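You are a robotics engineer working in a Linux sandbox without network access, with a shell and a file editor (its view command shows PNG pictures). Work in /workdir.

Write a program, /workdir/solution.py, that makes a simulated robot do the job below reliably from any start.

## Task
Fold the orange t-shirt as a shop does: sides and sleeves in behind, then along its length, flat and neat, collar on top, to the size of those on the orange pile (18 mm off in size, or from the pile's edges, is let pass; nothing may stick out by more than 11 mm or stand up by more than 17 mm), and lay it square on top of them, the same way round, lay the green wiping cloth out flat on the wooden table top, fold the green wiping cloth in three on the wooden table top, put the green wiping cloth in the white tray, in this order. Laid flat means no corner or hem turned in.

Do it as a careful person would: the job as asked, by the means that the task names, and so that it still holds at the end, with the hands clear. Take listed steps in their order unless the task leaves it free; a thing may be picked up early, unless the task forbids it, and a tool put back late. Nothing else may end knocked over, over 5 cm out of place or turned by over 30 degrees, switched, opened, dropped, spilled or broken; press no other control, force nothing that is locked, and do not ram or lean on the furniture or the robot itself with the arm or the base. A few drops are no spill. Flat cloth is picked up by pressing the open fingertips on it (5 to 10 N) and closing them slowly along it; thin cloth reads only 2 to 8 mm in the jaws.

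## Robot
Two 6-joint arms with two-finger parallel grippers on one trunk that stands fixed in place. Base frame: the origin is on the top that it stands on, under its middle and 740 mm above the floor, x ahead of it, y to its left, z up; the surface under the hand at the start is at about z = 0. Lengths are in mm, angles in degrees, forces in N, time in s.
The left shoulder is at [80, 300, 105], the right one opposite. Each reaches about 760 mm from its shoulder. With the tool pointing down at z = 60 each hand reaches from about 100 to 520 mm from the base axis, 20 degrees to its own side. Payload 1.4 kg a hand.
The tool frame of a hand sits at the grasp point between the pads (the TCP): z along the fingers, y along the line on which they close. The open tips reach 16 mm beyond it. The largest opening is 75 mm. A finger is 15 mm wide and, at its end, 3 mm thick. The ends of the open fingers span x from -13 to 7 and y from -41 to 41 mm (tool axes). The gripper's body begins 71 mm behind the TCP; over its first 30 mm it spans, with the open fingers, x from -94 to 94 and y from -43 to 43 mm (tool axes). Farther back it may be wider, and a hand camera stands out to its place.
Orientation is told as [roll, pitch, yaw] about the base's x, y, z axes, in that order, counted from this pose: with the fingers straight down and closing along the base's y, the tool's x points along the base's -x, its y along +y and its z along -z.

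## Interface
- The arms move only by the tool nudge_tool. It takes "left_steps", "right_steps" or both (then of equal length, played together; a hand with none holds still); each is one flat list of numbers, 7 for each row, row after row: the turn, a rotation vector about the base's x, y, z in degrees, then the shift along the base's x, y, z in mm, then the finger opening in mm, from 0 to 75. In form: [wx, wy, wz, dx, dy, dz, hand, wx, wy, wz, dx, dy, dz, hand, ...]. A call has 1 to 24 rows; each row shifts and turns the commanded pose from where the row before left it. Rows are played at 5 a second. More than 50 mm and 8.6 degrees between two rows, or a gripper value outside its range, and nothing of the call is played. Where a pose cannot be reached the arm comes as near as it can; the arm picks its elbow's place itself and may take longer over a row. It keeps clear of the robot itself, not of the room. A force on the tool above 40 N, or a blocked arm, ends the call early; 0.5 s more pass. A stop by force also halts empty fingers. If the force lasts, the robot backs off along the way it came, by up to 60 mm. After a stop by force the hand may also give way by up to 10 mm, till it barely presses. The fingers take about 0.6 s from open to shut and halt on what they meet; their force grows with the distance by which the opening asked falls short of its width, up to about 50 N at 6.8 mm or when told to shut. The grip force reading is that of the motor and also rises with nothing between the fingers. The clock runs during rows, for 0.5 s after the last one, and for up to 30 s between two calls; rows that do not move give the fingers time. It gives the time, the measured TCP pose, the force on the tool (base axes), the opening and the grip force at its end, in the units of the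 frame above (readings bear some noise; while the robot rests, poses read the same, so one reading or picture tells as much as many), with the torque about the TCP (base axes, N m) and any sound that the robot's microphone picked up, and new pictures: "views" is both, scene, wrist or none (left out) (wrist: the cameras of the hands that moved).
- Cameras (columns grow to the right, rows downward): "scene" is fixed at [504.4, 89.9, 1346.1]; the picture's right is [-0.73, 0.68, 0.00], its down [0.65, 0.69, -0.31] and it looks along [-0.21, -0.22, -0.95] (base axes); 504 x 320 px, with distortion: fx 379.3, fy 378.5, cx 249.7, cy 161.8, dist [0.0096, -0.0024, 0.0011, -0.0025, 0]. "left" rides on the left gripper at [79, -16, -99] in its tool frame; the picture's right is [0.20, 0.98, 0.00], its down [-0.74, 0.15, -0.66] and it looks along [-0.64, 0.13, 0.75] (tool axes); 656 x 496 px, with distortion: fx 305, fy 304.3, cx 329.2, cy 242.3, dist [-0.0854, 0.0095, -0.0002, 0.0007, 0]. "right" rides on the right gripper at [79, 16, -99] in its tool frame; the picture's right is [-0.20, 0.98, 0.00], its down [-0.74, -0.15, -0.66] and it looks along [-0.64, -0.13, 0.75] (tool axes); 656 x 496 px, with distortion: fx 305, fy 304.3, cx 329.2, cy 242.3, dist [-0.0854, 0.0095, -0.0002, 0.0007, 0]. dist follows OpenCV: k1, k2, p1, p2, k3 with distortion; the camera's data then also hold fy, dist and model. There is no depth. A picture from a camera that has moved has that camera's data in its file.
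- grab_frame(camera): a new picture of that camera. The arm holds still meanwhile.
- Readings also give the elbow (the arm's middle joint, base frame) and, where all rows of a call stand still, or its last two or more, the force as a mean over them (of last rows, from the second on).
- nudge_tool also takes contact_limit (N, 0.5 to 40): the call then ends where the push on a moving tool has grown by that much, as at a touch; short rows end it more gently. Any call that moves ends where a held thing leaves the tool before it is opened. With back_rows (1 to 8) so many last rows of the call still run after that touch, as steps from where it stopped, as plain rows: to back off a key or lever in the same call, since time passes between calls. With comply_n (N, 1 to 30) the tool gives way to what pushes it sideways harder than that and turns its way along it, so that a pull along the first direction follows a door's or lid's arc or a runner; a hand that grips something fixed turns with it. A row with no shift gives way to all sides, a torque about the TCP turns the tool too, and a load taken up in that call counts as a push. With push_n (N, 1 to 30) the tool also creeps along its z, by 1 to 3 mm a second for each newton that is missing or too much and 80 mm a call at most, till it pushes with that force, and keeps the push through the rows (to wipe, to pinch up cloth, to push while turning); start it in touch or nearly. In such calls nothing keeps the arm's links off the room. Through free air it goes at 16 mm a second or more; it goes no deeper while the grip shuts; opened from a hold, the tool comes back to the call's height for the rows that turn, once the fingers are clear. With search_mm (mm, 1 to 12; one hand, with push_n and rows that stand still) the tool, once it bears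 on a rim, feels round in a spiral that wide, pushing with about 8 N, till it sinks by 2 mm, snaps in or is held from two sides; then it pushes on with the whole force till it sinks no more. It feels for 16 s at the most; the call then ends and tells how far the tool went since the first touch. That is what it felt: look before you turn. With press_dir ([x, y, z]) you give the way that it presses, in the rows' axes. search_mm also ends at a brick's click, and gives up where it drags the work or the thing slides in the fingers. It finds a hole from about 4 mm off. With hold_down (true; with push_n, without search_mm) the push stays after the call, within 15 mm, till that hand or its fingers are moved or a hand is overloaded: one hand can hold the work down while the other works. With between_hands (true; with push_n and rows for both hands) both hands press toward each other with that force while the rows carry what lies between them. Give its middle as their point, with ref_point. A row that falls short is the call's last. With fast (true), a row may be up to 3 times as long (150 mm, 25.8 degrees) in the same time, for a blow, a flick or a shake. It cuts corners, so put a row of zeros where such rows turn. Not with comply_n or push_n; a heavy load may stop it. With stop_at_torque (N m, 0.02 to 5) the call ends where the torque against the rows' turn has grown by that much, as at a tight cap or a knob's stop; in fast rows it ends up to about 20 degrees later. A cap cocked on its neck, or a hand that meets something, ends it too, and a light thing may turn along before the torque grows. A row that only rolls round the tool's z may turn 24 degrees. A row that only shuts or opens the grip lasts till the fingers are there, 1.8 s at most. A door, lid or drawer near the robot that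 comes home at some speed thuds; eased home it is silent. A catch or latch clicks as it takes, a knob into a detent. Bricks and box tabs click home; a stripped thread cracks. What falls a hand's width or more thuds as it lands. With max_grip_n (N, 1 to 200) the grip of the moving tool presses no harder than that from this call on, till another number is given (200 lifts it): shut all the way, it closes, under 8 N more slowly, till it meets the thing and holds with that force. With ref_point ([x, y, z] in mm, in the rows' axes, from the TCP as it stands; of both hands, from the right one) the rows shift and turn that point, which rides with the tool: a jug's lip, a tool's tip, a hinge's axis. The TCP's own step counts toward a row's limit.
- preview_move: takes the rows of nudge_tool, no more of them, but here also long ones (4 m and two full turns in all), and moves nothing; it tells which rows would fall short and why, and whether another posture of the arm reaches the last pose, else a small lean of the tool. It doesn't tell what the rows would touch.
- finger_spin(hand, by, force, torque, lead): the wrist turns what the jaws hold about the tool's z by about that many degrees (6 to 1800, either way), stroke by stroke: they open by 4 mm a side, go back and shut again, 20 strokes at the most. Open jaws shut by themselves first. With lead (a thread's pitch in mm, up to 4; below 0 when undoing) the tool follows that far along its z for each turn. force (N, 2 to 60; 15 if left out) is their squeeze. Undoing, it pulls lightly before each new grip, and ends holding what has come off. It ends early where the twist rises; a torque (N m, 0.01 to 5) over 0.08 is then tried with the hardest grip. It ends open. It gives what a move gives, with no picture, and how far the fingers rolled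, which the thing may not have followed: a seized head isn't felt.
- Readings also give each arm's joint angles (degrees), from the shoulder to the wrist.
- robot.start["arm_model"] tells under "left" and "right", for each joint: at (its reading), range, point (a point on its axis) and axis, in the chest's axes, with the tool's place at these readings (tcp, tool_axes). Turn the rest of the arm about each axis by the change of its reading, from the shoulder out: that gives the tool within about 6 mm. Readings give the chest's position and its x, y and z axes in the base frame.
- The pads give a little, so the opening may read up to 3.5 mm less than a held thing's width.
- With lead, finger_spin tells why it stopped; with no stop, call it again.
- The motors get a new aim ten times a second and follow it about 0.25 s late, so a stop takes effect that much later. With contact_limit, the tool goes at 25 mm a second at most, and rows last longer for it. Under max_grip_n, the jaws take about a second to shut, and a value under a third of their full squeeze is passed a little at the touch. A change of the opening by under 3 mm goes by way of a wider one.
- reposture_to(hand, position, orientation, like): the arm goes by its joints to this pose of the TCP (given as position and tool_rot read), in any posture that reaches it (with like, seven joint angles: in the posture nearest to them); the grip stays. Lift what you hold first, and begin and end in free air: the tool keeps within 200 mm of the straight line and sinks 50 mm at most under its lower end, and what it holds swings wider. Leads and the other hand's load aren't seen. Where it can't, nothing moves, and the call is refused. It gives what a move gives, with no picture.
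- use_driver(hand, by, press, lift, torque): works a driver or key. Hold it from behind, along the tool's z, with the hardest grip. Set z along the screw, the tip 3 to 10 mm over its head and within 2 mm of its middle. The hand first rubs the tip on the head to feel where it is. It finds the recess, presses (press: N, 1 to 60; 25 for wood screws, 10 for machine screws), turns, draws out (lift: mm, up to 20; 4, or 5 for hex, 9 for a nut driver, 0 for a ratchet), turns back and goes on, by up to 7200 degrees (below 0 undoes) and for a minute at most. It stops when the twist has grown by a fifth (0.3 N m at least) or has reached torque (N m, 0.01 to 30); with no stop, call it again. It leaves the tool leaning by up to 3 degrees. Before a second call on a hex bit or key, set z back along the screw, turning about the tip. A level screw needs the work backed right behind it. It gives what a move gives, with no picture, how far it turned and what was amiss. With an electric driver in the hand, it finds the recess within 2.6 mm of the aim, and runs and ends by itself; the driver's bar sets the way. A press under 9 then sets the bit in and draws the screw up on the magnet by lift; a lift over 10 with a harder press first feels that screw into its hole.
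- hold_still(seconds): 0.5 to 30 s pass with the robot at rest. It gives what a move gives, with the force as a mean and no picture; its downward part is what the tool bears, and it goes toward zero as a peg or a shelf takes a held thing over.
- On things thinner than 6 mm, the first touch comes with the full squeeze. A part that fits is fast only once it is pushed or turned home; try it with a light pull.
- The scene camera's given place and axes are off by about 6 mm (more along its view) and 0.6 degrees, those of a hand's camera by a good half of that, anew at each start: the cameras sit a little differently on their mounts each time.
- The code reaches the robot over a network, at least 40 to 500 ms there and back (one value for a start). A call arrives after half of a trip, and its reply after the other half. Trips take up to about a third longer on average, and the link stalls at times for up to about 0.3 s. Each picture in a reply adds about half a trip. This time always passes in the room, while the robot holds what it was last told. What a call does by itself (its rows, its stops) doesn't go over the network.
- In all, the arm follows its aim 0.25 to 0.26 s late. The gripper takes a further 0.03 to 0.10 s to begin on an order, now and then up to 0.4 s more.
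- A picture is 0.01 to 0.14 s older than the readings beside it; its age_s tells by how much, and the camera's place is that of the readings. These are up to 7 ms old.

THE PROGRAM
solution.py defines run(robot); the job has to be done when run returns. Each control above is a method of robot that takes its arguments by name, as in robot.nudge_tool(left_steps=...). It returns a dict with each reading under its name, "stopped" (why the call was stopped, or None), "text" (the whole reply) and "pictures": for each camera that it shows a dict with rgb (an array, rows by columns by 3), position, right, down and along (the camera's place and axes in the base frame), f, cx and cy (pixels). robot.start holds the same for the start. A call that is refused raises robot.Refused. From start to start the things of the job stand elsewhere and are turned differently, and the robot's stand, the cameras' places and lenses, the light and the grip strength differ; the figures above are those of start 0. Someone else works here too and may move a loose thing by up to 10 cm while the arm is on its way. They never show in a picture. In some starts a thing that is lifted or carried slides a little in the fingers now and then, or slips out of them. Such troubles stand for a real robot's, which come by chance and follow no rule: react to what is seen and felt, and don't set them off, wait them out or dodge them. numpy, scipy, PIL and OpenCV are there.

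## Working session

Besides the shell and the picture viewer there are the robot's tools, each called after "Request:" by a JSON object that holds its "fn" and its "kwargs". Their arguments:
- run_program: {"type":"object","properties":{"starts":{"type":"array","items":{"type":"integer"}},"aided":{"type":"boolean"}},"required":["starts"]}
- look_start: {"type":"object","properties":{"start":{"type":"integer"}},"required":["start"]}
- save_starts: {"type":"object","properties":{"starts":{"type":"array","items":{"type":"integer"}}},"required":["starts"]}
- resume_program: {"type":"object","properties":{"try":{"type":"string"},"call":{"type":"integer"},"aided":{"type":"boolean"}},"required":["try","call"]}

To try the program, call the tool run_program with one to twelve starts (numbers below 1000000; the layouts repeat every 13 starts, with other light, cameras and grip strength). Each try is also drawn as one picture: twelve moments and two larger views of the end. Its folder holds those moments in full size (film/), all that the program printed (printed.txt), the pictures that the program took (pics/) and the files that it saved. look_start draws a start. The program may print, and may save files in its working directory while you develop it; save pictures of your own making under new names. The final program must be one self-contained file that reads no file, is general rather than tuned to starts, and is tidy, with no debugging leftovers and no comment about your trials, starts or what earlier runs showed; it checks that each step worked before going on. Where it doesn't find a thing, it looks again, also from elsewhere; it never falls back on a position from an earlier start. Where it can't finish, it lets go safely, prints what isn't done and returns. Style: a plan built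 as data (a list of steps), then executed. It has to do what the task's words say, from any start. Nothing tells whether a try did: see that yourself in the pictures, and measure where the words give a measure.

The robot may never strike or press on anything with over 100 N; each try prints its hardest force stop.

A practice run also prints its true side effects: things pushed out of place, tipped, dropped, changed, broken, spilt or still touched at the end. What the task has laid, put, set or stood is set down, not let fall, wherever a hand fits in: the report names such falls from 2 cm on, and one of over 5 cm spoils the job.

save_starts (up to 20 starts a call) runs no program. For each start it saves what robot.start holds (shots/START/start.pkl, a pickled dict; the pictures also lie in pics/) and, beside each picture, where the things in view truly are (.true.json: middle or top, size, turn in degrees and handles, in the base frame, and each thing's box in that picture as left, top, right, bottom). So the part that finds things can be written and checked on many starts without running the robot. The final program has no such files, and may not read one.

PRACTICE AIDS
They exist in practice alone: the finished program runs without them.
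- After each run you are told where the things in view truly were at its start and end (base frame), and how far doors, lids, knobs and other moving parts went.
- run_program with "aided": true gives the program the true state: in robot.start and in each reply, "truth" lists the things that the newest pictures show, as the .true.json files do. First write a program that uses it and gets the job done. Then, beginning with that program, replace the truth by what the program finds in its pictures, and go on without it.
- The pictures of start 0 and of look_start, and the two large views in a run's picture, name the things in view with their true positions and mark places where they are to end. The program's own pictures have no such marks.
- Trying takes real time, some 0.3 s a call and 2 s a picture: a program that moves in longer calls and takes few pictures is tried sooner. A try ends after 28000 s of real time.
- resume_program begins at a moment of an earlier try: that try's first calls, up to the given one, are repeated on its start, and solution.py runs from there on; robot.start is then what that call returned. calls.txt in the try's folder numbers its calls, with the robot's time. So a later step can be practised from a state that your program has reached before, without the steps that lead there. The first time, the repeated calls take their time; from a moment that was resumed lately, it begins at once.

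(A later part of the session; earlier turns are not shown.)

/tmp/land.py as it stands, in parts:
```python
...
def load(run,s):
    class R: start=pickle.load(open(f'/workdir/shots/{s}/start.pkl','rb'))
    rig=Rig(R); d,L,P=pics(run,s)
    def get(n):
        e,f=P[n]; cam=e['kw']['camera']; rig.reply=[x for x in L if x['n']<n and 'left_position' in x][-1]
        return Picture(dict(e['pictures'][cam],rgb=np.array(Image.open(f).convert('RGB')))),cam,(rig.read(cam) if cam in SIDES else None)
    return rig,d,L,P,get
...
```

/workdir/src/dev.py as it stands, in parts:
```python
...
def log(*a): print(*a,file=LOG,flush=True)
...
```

View /workdir/v/b.png

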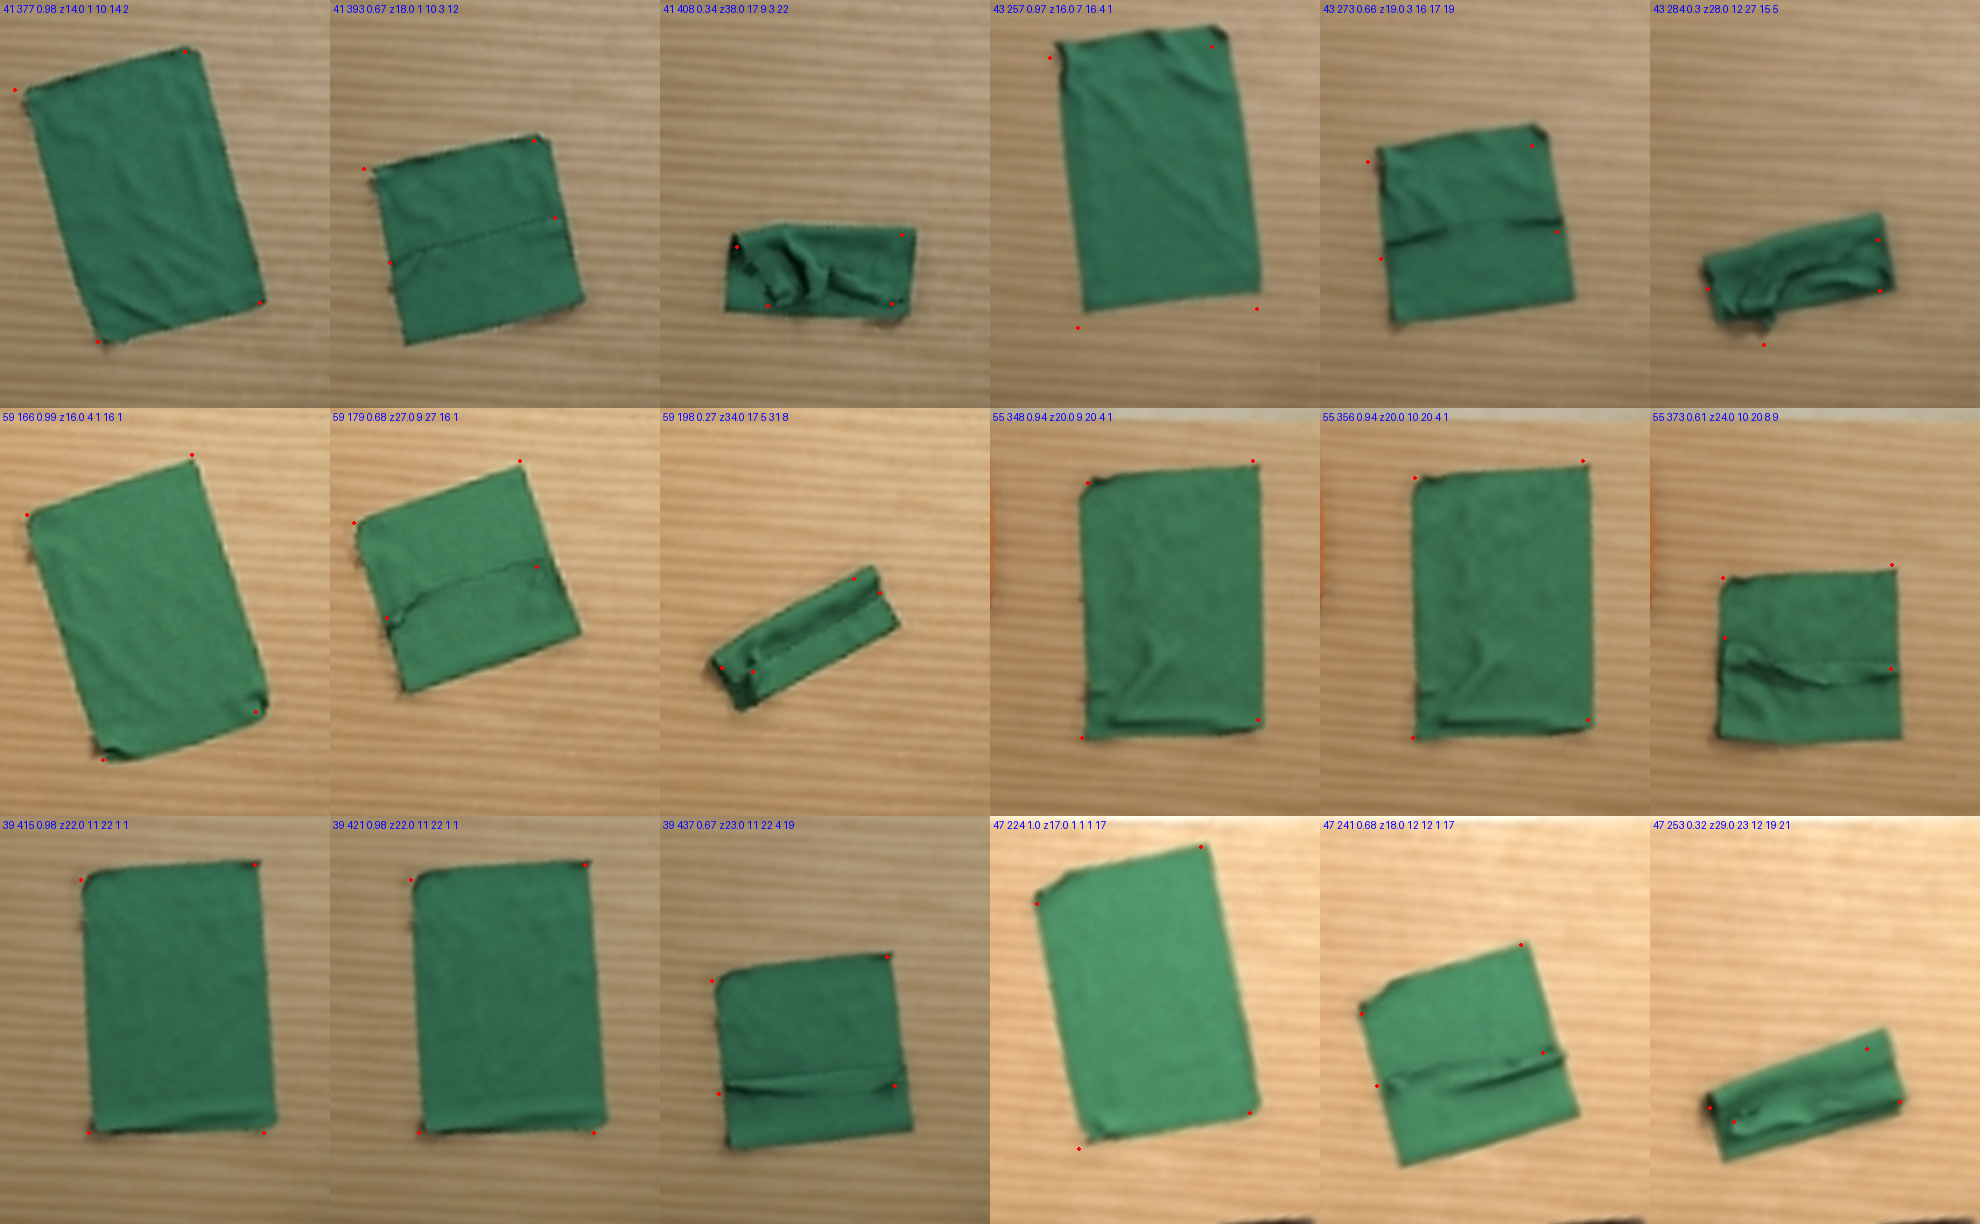

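View /workdir/v/a.png

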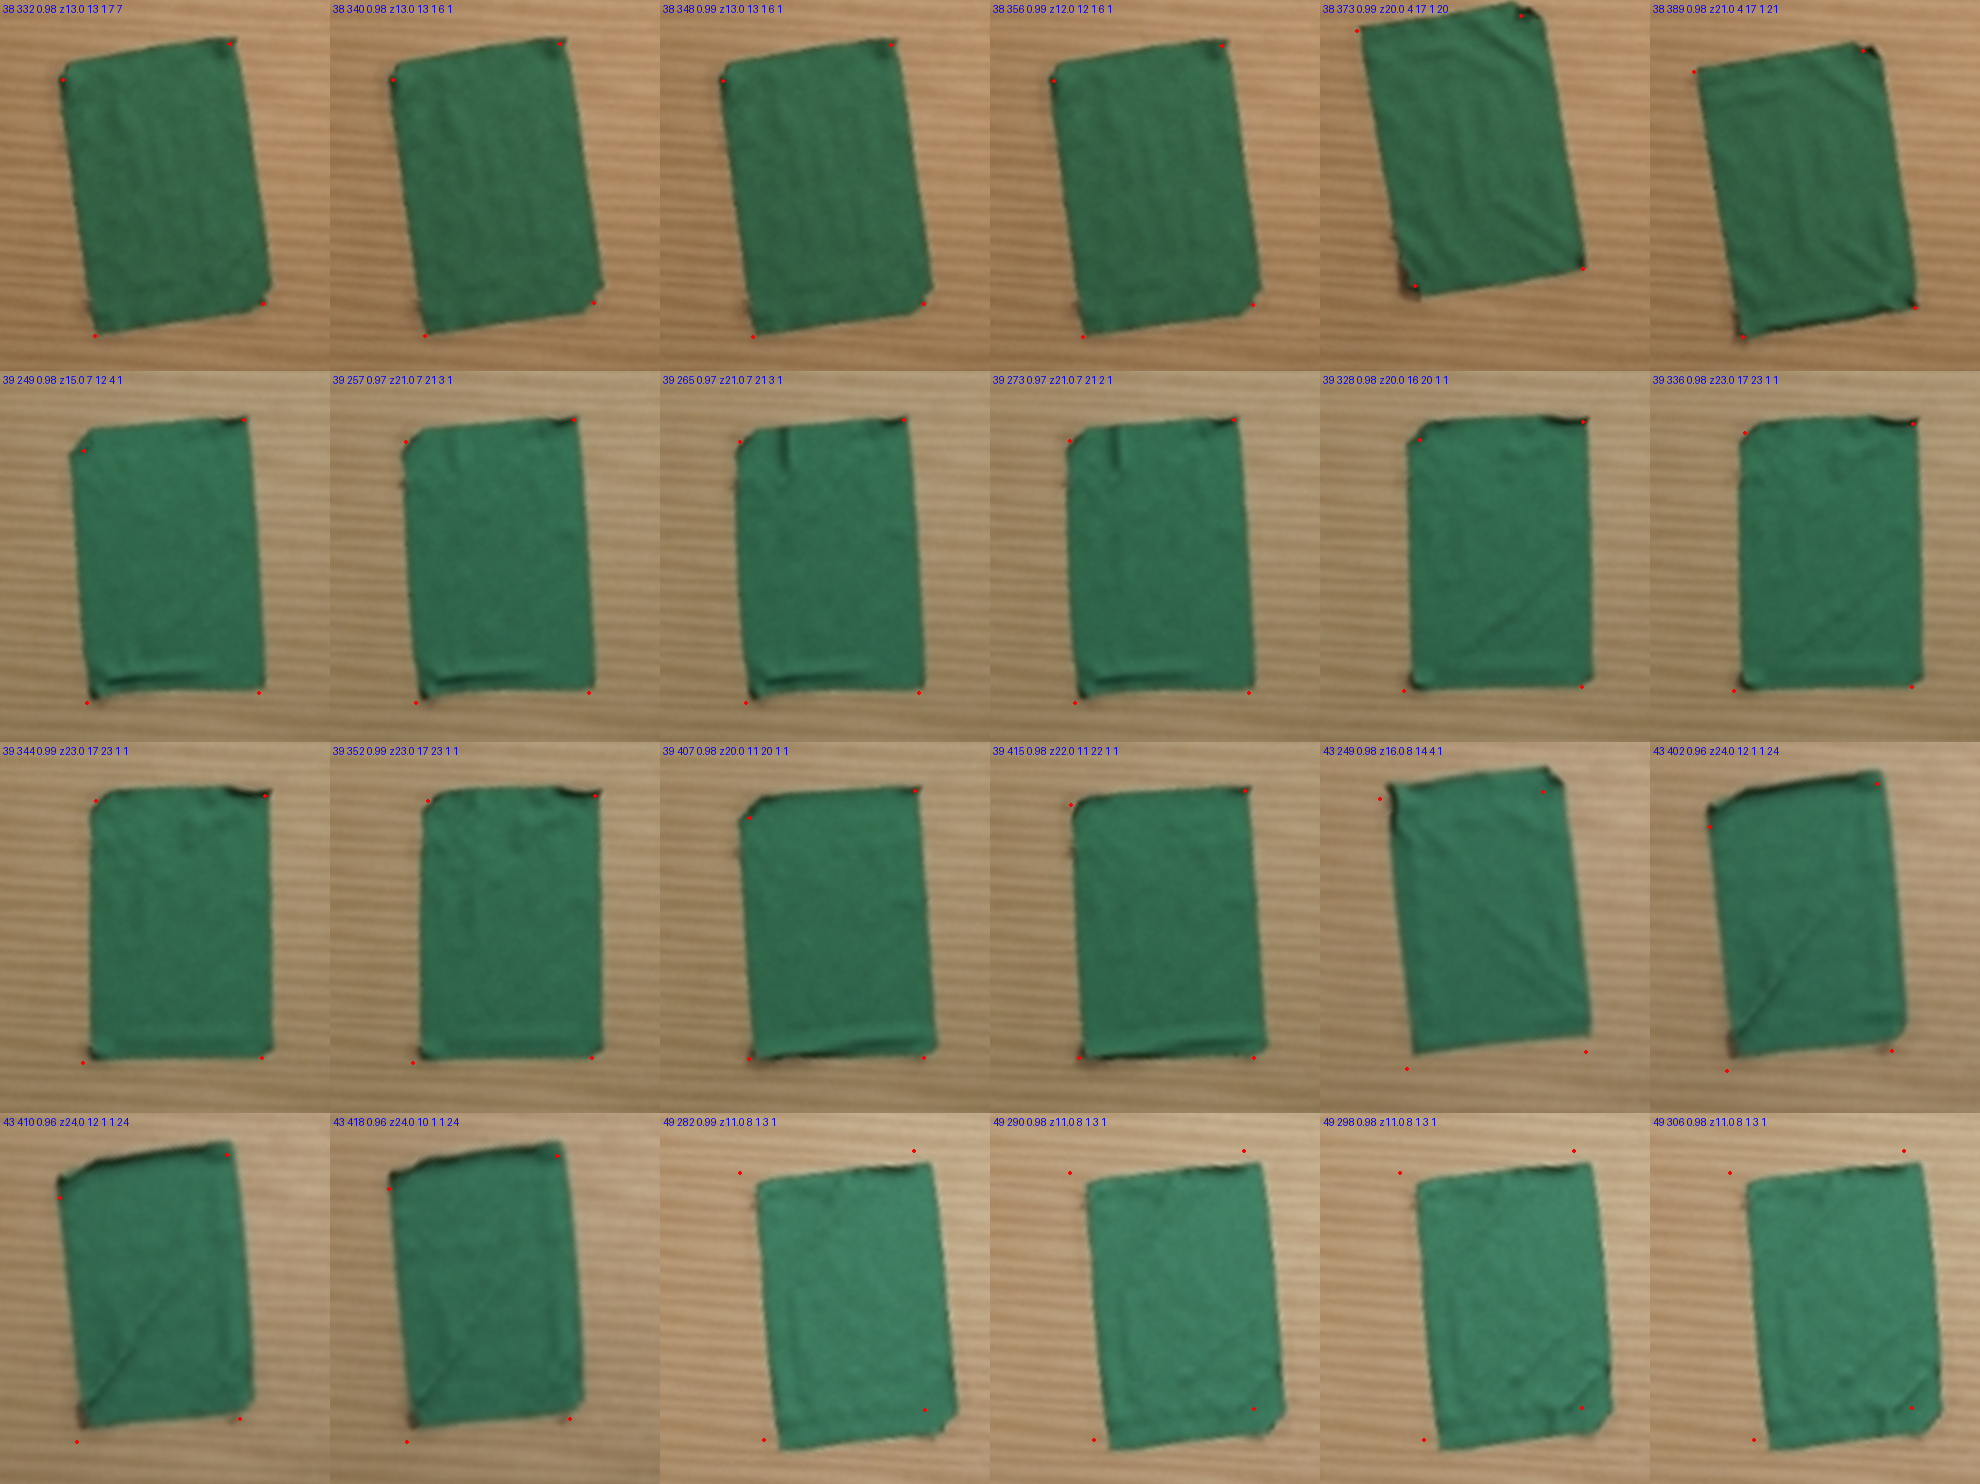

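```bash
cd /workdir; for s in 41 43 59 39 55 47 38 44; do echo == $s; awk '/STEP fold the green cloth.s far/{f=1} f&&/^TRUTH/{exit} f' runs/037_start$s/log.txt | grep -v "above\|press\|shut" | cut -c1-250; done
```

```text
== 41
STEP fold the green cloth's far third in call 393 t 632.3
edge left TipGrip [ 469.8 -100.3] [ 473.2 -110.5] bite 35.0 head -74 tilt (27, 0) normal 16 fit 0.88 [-43.8  69.3 -22.6   0.8  10.3  -0.4]
edge right TipGrip [ 511.  -299.5] [ 511.2 -300.1] bite 31.0 head -82 tilt (0, 0) normal 8 fit 1.0 [  2.7 -10.8   0.   -2.9   0.2   1.7]
400 held     t=643.1 |l [ 482.6 -184.6   34.8] err[-0.8  4.9  1.9] rot[ 0.8  0.3 -0.4] F[-1.8  1.9 -0.8] w2.9 |r [ 477.4 -293.5    2.6] err[-0.4  0.3 -4.8] rot[0.1 0.4 0.2] F[ 1.6 -0.6 -0.9] w2.3 
lay slant 0 width 104 {'left': array([-74., -19.]), 'right': array([-82., -11.])}
radii {'left': 86, 'right': 90}
401 carry    t=645.9 |l [ 317.1 -221.4   59.2] err[ 1.3 -2.4 26.8] rot[-2.5 -0.7 -0.8] F[ 1.9 -1.1  2.1] w2.9 |r [ 304.7 -333.9   21.1] err[ 2.9 -1.1  6.4] rot[-0.9 -0.2 -0.1] F[ 0.9  0.2 -0.3] w2.3 
402 settled  t=646.8 |l [ 315.4 -218.    19.8] err[0.3 1.1 2.3] rot[-0.   0.3 -0.8] F[ 1.4 -3.  -0.3] w2.9 |r [ 300.5 -333.6   13.8] err[ 1.3 -0.3  5.4] rot[-0.8 -0.  -0.1] F[0.6 1.  0.4] w2.3 
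403 settled  t=647.6 |l [ 316.8 -219.3   37. ] err[ 1.5 -0.2  6.8] rot[-0.9 -0.2 -0.7] F[-2.   2.2 -1.1] w2.9 |r [ 300.3 -333.2   13. ] err[-0.4 -0.2  3.6] rot[-0.7  0.2 -0.1] F[ 0.7 -0.2  0.9] w2.3 
404 free     t=649.6 |l [ 265.3 -221.    94.1] err[ 1.  -0.8  8.9] rot[-0.6 -0.1 -0.7] F[ 0.8 -2.9  1.7] w21.6 |r [ 252.3 -349.5   63.9] err[-0.8  2.  -0.5] rot[-0.   0.4 -0.1] F[-0.6  0.7 -0.8] w21.4 
== 43
STEP fold the green cloth's far third in call 273 t 502.8
edge left TipGrip [ 491.3 -108.5] [ 496.7 -106.7] bite 38.0 head -44 tilt (30, 0) normal 46 fit 0.84 [ 18.1   3.9 -10.3  -0.8   3.6  -0.3]
edge right TipGrip [ 523.8 -308.2] [ 525.4 -309.8] bite 32.0 head -83 tilt (0, 0) normal 7 fit 1.0 [16.2 -1.1 -1.7  1.7  1.  -0.4]
280 held     t=514.2 |l [ 455.3 -137.7   28.8] err[2.9 0.4 7.8] rot[ 0.  -0.3  0.3] F[-2.6  3.8 -0.8] w2.6 |r [ 476.7 -311.    11.3] err[-0.7  1.5  0.3] rot[ 0.4 -0.1  0.2] F[-1.1 -0.4 -1.2] w2.2 
lay slant 0 width 176 {'left': array([-44., -38.]), 'right': array([-83.,   1.])}
radii {'left': 89, 'right': 88}
281 carry    t=517.5 |l [ 275.8 -163.6   25. ] err[ 0.7 -5.6  0.8] rot[-0.   0.5  1. ] F[ 0.8 -1.5  0.3] w2.6 |r [ 302.7 -340.4   19.4] err[-0.5 -0.3  2. ] rot[-1.   0.3 -0.1] F[-0.1  0.   1. ] w1.8 
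282 free     t=519.7 |l [ 223.4 -155.2   68.1] err[ -0.7   0.7 -11.1] rot[1.6 0.9 0.3] F[-0.3 -0.5 -0.8] w22.0 |r [ 253.1 -354.5   67.2] err[-1.5  1.  -5.2] rot[-0.1  0.8 -0.2] F[ 1.   0.2 -1.8] w21.7 
== 59
STEP fold the green cloth's far third in call 179 t 323.2
edge left TipGrip [538.8 -62.7] [541.3 -61.8] bite 31.0 head -37 tilt (36, 0) normal 53 fit 1.0 [-1.2 -3.8 -5.2 -1.6  0.4  2.3]
edge right TipGrip [ 607.9 -249.7] [ 607.7 -249.7] bite 32.0 head -48 tilt (30, 0) normal 42 fit 1.0 [  3.5 -10.9   0.3  -2.    0.8   1. ]
186 held     t=334.7 |l [524.1 -83.   11.3] err[ 0.5 -0.4 -6.2] rot[ 0.   0.1 -0.1] F[ 1.2 -1.2  0.2] w2.0 |r [ 584.2 -253.5    2.5] err[ 3.9  6.6 -6.9] rot[ 1.2 -0.3 -0.2] F[2. 1. 1.] w0.1 
MISS ['right']
187 free     t=336.9 |r [ 588.9 -253.8   56.9] err[-1.8 -3.  -7.6] rot[ 0.1  1.5 -0.3] F[ 3.4  0.1 -0.2] w22.0 
edge right TipGrip [ 607.7 -249.7] [ 606.3 -244.1] bite 37.0 head -48 tilt (30, 0) normal 42 fit 0.93 [ 3.9 -0.  -0.7 -2.8  1.2 -1.2]
193 held     t=345.8 |r [ 574.6 -266.1    9.6] err[-0.2  2.5  0.4] rot[ 0.9 -0.  -0.2] F[-1.5 -0.3 -0.8] w1.7 
lay slant 0 width 193 {'left': array([-37., -37.]), 'right': array([-48., -26.])}
radii {'left': 92, 'right': 87}
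194 carry    t=349.4 |l [ 350.3 -149.6   23. ] err[  2.5 -11.3   0.7] rot[-2.4 -0.4  0.2] F[ 2.8 -6.2  1. ] w2.0 |r [ 408.5 -322.4   23.1] err[-3.   5.9  6.1] rot[0.7 0.8 0.8] F[0.5 1.3 0.3] w1.7 
195 settled  t=350.4 |l [ 351.2 -148.9   23.1] err[  2.2 -11.    1.4] rot[-2.4 -0.6  0.1] F[ 1.2 -2.3  0. ] w2.0 |r [ 408.8 -322.7   17.1] err[-3.6  5.4  6.2] rot[0.6 0.7 0.9] F[0.7 2.  0.6] w1.7 
196 free     t=352.6 |l [ 297.  -144.2   69.7] err[-1.7  1.4 -7. ] rot[ 0.5  0.4 -0.3] F[-0.8  3.3 -1.4] w22.2 |r [ 366.6 -350.5   61.2] err[-1.   2.2 -4.7] rot[0.6 1.  0.3] F[ 0.3 -1.   0.4] w21.6 
== 39
STEP fold the green cloth's far third in call 437 t 829.0
edge left TipGrip [ 476.3 -109.1] [ 480.7 -111.6] bite 31.0 head -55 tilt (30, 0) normal 35 fit 0.98 [  4.4   5.6 -13.7   0.6   2.9   1.1]
edge right TipGrip [ 507.8 -315.9] [ 507.2 -315.2] bite 32.0 head -84 tilt (0, 0) normal 6 fit 0.98 [ 6.6 -7.6 -1.  -2.4  0.5 -0.3]
444 held     t=841.1 |l [ 455.  -133.5   33.2] err[4.  1.5 6.3] rot[-0.  -0.6  0.1] F[-4.6  3.4 -1.1] w2.0 |r [ 467.7 -309.7    2.3] err[-1.   1.1 -5.9] rot[0.5 0.9 0.1] F[ 2.2  0.  -0.8] w1.8 
lay slant 0 width 177 {'left': array([-55., -30.]), 'right': array([-84.,   0.])}
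radii {'left': 89, 'right': 88}
445 carry    t=844.3 |l [ 277.5 -153.6   24. ] err[ 3.  -3.1 -4.3] rot[0.2 0.6 0.8] F[ 1.4 -2.4 -0.3] w2.0 |r [ 295.2 -334.5   16.2] err[ 0.5 -0.7  1.3] rot[-0.5  0.5 -0.2] F[0.6 0.5 0.9] w1.8 
446 settled  t=845.4 |l [ 275.5 -159.3   28.6] err[ 3.7 -8.5 -4. ] rot[-1.3  0.1  0.2] F[ 0.5 -1.7  0. ] w2.0 |r [ 293.5 -332.4   14.1] err[-0.8  1.5  0.5] rot[ 0.3  0.8 -0.1] F[0.5 1.3 1.5] w1.8 
447 free     t=847.7 |l [ 221.5 -145.2   77.3] err[  0.6   2.3 -10.3] rot[ 1.1  0.5 -0.4] F[ 0.   0.2 -1.5] w22.4 |r [ 243.8 -346.5   64.9] err[-1.5  1.7 -3.7] rot[ 0.5  0.7 -0.3] F[ 0.2 -0.1 -2.3] w22.1 
== 55
STEP fold the green cloth's far third in call 373 t 626.3
edge left TipGrip [ 450.4 -125.4] [ 456.1 -125.4] bite 32.0 head -38 tilt (30, 0) normal 52 fit 0.89 [-7.2 -6.1 -9.9 -0.3  0.6 -1.5]
edge right TipGrip [ 470.  -335.8] [ 470.2 -337.2] bite 32.0 head -88 tilt (0, 0) normal 2 fit 1.0 [-9.  -2.2 -1.3  1.5  0.4  0.9]
380 held     t=636.9 |l [ 445.6 -140.5   20.6] err[1.7 4.2 0.3] rot[ 0.3 -0.   0.1] F[-3.1  3.9 -0.6] w2.1 |r [ 442.4 -338.3    5.8] err[-4.8 -2.  -6.1] rot[ 0.1  1.1 -0.3] F[-0.3 -0.5  0. ] w2.7 
lay slant 0 width 192 {'left': array([-38., -51.]), 'right': array([-88.,  -1.])}
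radii {'left': 81, 'right': 81}
381 carry    t=640.0 |l [ 281.  -143.9   20.1] err[-0.5 -1.4 -3.7] rot[-0.7  0.8  0.7] F[ 0.9 -3.4  0. ] w2.0 |r [ 283.8 -346.5   21. ] err[-2.1 -4.5  3.8] rot[-0.4  0.1 -0. ] F[0.4 0.4 0.6] w2.6 
382 settled  t=640.8 |l [ 280.9 -143.2   20.2] err[-1.2 -0.7 -7.2] rot[-0.5  0.8  0.6] F[ 0.7 -1.2 -0.1] w2.0 |r [ 285.  -346.6   16. ] err[-3.  -4.6  2.7] rot[-0.4  0.  -0.1] F[ 0.2 -0.1  0.6] w2.6 
383 settled  t=641.7 |l [ 280.7 -142.4   21.1] err[-2.   0.  -9.9] rot[-0.3  0.8  0.6] F[ 0.9  0.2 -0.4] w2.0 |r [ 285.  -345.9   15.7] err[-4.  -3.9  1.2] rot[-0.3  0.1  0.1] F[-1.2  0.8  0.1] w2.6 
384 free     t=643.7 |l [ 232.5 -131.8   78.7] err[ 0.2  2.4 -7.3] rot[ 0.9  0.6 -0.2] F[-0.2  0.8 -1. ] w21.9 |r [ 234.3 -354.3   65.9] err[-4.5 -2.9 -3.6] rot[ 0.4  1.2 -0.1] F[ 0.5  0.9 -1.4] w21.8 
== 47
STEP fold the green cloth's far third in call 241 t 398.4
edge left TipGrip [445.2 -93.3] [444.  -91.7] bite 31.0 head -66 tilt (21, 0) normal 24 fit 1.0 [  4.5   3.  -10.3  -0.4   5.   -0.8]
edge right TipGrip [ 513.2 -279.7] [ 514.1 -281.1] bite 32.0 head -71 tilt (0, 0) normal 19 fit 0.99 [  1.8 -10.3  -2.6  -1.3   0.3  -1.1]
248 held     t=408.1 |l [ 414.1 -103.4   16.6] err[ 2.9  4.1 -3.2] rot[ 0.4 -0.7  0.3] F[-3.2  2.9 -0.1] w2.4 |r [ 477.9 -279.5    4.2] err[-4.1  1.9 -6.1] rot[0.2 0.9 0. ] F[ 0.8 -0.2 -0.3] w2.9 
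lay slant 0 width 188 {'left': array([-66.,  -2.]), 'right': array([-71.,   3.])}
radii {'left': 74, 'right': 89}
249 carry    t=410.7 |l [ 268.5 -147.7   22.3] err[ 2.1 -3.4 -2.3] rot[-0.4  0.5 -0.2] F[ 1.5 -3.9  0. ] w2.3 |r [ 312.  -332.6   20.6] err[-0.4  1.1  3.8] rot[-0.9 -0.  -0.2] F[0.1 1.  0.7] w2.9 
250 settled  t=411.5 |l [ 268.2 -150.1   22.7] err[ 2.7 -5.4 -4.2] rot[-0.9  0.3 -0.2] F[ 0.6 -3.3  1.5] w2.3 |r [ 311.6 -332.    16.6] err[-1.   1.6  3.6] rot[-0.7  0.2 -0.2] F[0.  0.2 1.3] w2.9 
251 free     t=413.6 |l [ 214.4 -147.9   73.3] err[-0.3  1.9 -8.6] rot[ 0.7  0.5 -0.4] F[-1.   2.7 -1.5] w21.9 |r [ 263.9 -352.3   65.7] err[-2.8  3.5 -2.2] rot[ 0.7  0.4 -0.3] F[-1.1  0.4 -0.8] w21.9 
== 38
STEP fold the green cloth's far third in call 405 t 684.2
edge left TipGrip [ 456.  -107.1] [ 455.3 -105.8] bite 32.0 head -75 tilt (24, 0) normal 15 fit 0.95 [ 5.7 -0.5 -8.4 -0.7  2.8  3.5]
edge right TipGrip [ 487.4 -306.1] [ 487.3 -305.1] bite 31.0 head -83 tilt (0, 0) normal 7 fit 0.98 [ 0.4 -4.2 -4.  -0.5 -1.  -1.9]
412 held     t=695.0 |l [ 421.  -111.    17.1] err[ 2.3  2.5 -2.3] rot[ 0.2  0.  -0.1] F[-0.4  0.6 -0.5] w2.6 |r [ 455.5 -303.5   13.8] err[-0.6  1.2  2. ] rot[0.4 1.  0.8] F[1.  0.  0.3] w1.8 
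lay slant 0 width 195 {'left': array([-75.,  -4.]), 'right': array([-83.,   4.])}
radii {'left': 84, 'right': 78}
413 carry    t=697.7 |l [ 253.1 -146.2   19. ] err[ 0.2 -3.7 -4.5] rot[ 0.2  0.8 -0.3] F[ 1.2 -2.2 -0.1] w2.6 |r [ 307.1 -340.5   23.8] err[ 2.5 -1.6  6.1] rot[-0.9  0.2  0.7] F[ 0.1  0.9 -0.2] w1.8 
414 settled  t=698.6 |l [ 252.6 -144.9   21.4] err[-0.8 -2.5 -6.6] rot[ 0.2  0.8 -0.3] F[-0.3 -0.2 -0.3] w2.6 |r [ 304.2 -340.7   16.4] err[ 1.7 -1.4  4.7] rot[-0.7  0.5  0.6] F[0.8 0.  1.3] w1.8 
415 free     t=700.6 |l [ 200.8 -143.3   75.3] err[-1.6  0.1 -7.7] rot[ 0.9  0.6 -0.4] F[-0.4  0.3 -0.8] w22.2 |r [ 256.1 -354.8   65.5] err[ 1.2  2.9 -1.2] rot[0.4 0.9 0.9] F[ 0.1  0.7 -0.6] w21.8 
== 44
STEP fold the green cloth's far third in call 188 t 331.8
edge left TipGrip [466.4 -91.2] [467.4 -90.8] bite 32.0 head -73 tilt (24, 0) normal 17 fit 1.0 [ 5.8  2.8 -6.3 -2.2  2.7  1.8]
edge right TipGrip [ 517.5 -285.6] [ 518.6 -288.8] bite 32.0 head -80 tilt (0, 0) normal 10 fit 0.96 [ 1.6  8.2 -1.6  2.   0.9 -0.6]
195 held     t=343.1 |l [431.8 -99.4  12.8] err[ 0.8  3.4 -5. ] rot[ 0.5 -0.1 -0. ] F[-2.   0.8 -0.4] w2.3 |r [ 483.7 -302.9    7.4] err[-1.7 -0.5 -4.5] rot[0.1 0.6 0.2] F[-2.   0.4 -0.8] w1.6 
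lay slant 0 width 207 {'left': array([-73.,  -1.]), 'right': array([-80.,   6.])}
radii {'left': 90, 'right': 86}
196 carry    t=345.8 |l [ 255.5 -146.3   17.6] err[-0.8  1.5 -5.5] rot[0.8 0.9 0. ] F[ 0.9 -2.8 -0.3] w2.1 |r [ 322.2 -354.2   22.3] err[ 0.9 -1.3  4.2] rot[-0.8  0.3 -0.1] F[0.5 0.4 1.1] w1.6 
197 settled  t=346.7 |l [ 254.9 -144.9   19.9] err[-1.7  2.8 -8.6] rot[0.8 0.9 0. ] F[0.5 0.  0.4] w2.1 |r [ 320.9 -354.8   17.4] err[ 0.2 -1.7  3.5] rot[-0.7  0.5 -0.3] F[ 0.2  0.4 -0.1] w1.6 
198 settled  t=347.6 |l [ 255.  -144.6   21.8] err[-2.1  3.1 -9.8] rot[1.  0.9 0. ] F[ 0.2  0.7 -0.9] w2.1 |r [ 321.  -354.6   16.8] err[-0.6 -1.7  2.3] rot[-0.6  0.6 -0.1] F[ 0.2 -0.7  0.6] w1.6 
199 free     t=349.7 |l [ 207.2 -150.6   85.2] err[ 0.9  2.1 -1.5] rot[0.3 0.3 0.2] F[ 0.1  1.8 -0.6] w21.9 |r [ 275.5 -372.1   66.3] err[-0.2  2.9 -3.2] rot[ 0.7  0.6 -0.3] F[0.  0.8 0. ] w21.5 
```

```bash
cd /workdir; ls runs | grep -E "^03[01]_" | tr '\n' ' '; echo; python3 /tmp/gl.py 031 $(ls runs | grep ^031_ | sed 's/.*start//') | grep -v '^$' | cut -c1-330; for s in 38 39 40 41 55 43 44 45 59 47 49 50; do echo $s $(grep ^LEFT runs/037_start$s/log.txt | sed 's/.*wall//' | tr '\n' ' '); done; python3 - <<'EOF'
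import pickle,numpy as np
for s in (38,45):
    L=pickle.load(open(f'/workdir/runs/037_start{s}/log.pkl','rb'))
    for a in range(0,len(L)-1,60):
        seg=L[a:a+60]; print(s,a,'wall',round(sum(e['wall'] for e in seg)),'clock',round(seg[-1]['clock']-seg[0]['clock']),'grab',round(np.mean([e['wall'] for e in seg if e['name']=='grab_frame']),1),sum(e['name']=='grab_frame' for e in seg))
EOF
```

```text
030_start7 031_start13 031_start2 031_start21 031_start25 031_start27 031_start30 031_start31 031_start32 031_start36 031_start42 031_start46 031_start48 
13 [.28] L101 t123 t401 + w373 <.63> +k w326 <.95> +k w242 [.88] L181 - w193 [.97] L197 + w210 [.91] L214 - w209 [1] FOLD231 [.67] TOW248 [.67] FOLD252 [.34] TRAY269 |ENDok|
2 [.27] L115 t363 mr t375 + w370 <.7> mr +k w192 [.91] L185 + !slip [.83] L200 - w176 [.93] L216 mr !arms [.92] L231 mr - w190 [.96] L254 + w195 [.91] L270 mr + w183 [.93] L295 - !stopped in row 9 w204 [.3] L315 t378 t382 + w375 <.73> !reach [.74] L361 mr + w307 <.93> +k w157 [.69] L399 + w148 [.79] L415 ml ml ml ml !shut [.78] 
21 [.27] L101 t379 t380 + w373 <.83> +k w210 [.92] L157 - w202 [.99] L173 + w200 [.93] L189 + w186 [.93] L204 - w199 [1] L220 + w202 [.93] L236 + w193 [.93] L252 - w197 [1] L268 + w200 [.93] L284 + w199 [.92] L300 t391 + w374 <.44> +k w213 [.91] L342 + w197 [1] L358 - w200 [.98] L374 + w203 [.99] L390 + w192 [.92] L406 - w199 [.
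25 [.23] L126 t304 t379 + w373 <.56> +k w337 <.96> +k w215 [.92] L197 - w216 [.99] FOLD213 [.63] TOW230 [.64] FOLD234 [.34] TRAY251 |ENDok|
27 [.29] L98 t401 + w375 <.57> +k w209 [.85] L140 - w213 [.83] L157 + w195 [.96] L173 ml - w201 [.96] FOLD196 [.63] TOW213 [.63] FOLD217 [.32] TRAY233 |ENDok|
30 [.27] L121 t278 !slip [.38] L147 t220 t358 t357 + w364 <.55> +k w200 [.88] L222 - w205 [.97] FOLD238 [.67] TOW254 [.67] FOLD258 [.36] TRAY274 mr |ENDok|
31 [.27] L131 t122 mr !slip [.4] L169 t385 t378 + w377 <.57> +k w216 [.98] L223 ml - w218 [.98] FOLD247 [.63] TOW264 [.63] FOLD268 [.31] TRAY285 |ENDok|
32 [.3] L119 t126 t319 t396 + w385 <.58> mr +k w332 <.42> +k w374 <.28> !twist [.35] L222 t388 ml + w374 <.33> !twist [.34] L260 t321 t396 + w382 <.67> +k w357 <.64> +k w153 [.57] L342 + w113 [.69] L357 t209 t409 ml + w399 <.6> +k w247 [.99] L430 - w225 [.99] FOLD446 [.64] TOW463 [.64] FOLD467 [.32] TRAY483 |ENDok|
36 [.3] L104 t328 t412 ml ml ml + w373 <.55> +k w302 <.61> mr +k w376 <.44> +k w228 [.63] L223 + w104 [.77] L238 ml ml + w136 [.67] L269 t426 ml + w398 <.59> +k w215 [.99] L317 - w212 [1] FOLD333 [.68] TOW349 [.68] FOLD353 [.36] TRAY369 |ENDok|
42 [.23] L107 t126 t320 mr t400 + w386 <.6> +k w371 <.95> +k w234 [.98] L209 ml + w219 [.92] L233 + w222 [.87] L249 - w213 [.97] L265 + w203 [.91] L281 + w215 [.86] L297 - w197 [.96] L312 + w223 [.88] L329 + w215 [.84] L345 - w213 [.93] L361 t421 ml + w399 <.58> +k w323 <.79> +k w244 [.68] L429 t407 + w390 <.57> mr +k w313 <.73>
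46 [.28] L102 t366 mr mr mr mr !shut [.34] L146 t188 mr mr mr t401 + w376 <.56> mr +k w315 <.42> +k w371 <.29> !twist [.3] L256 !the cloth is not [.3] L261 !the cloth is not [.3] L266 mr t289 t376 + w380 <.57> +k w208 [.98] L335 - w205 [.99] FOLD351 mr [.66] TOW377 [.67] FOLD381 [.36] TRAY397 |ENDok|
48 [.27] L101 t412 + w373 <.44> +k w235 [.89] L143 - w201 [1] FOLD159 [.64] TOW176 [.64] FOLD180 [.32] TRAY196 mr |ENDok|
38 1523 2894
39 1416
40 1375 1890
41 1378
55 1351 2727
43 1515
44 1303 1924
45 1354
59 1321 2707
47 1325 2073
49 1295 2429
50 1316 1850Traceback (most recent call last):
  File "<stdin>", line 5, in <module>
KeyError: 'clock'
```

```bash
cd /workdir; python3 tools/tops.py 037 245 8 100,760,-680,100 38:128,145,161,176,229,245,299,315 41:112,128,145,165,214,233,298,314 55:144,175,191,233,300,316 43:170,185,201,216,232 45:146,177,193,255,271,286,352,451 49:135,151,218,234,250,265 39:128,187,203; python3 /tmp/an/pile.py 037 38 >/dev/null 2>&1; python3 tools/tops.py 037 245 8 100,760,-680,100 38:120-176,215-245,290-315 41:110-165,214-233 55:135-191,233-233 43:160-232 45:140-193,250-286,352-352,451-451 49:130-151,215-265 39:128-128
```

```text
(1960, 1242)
(1960, 1035)
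```

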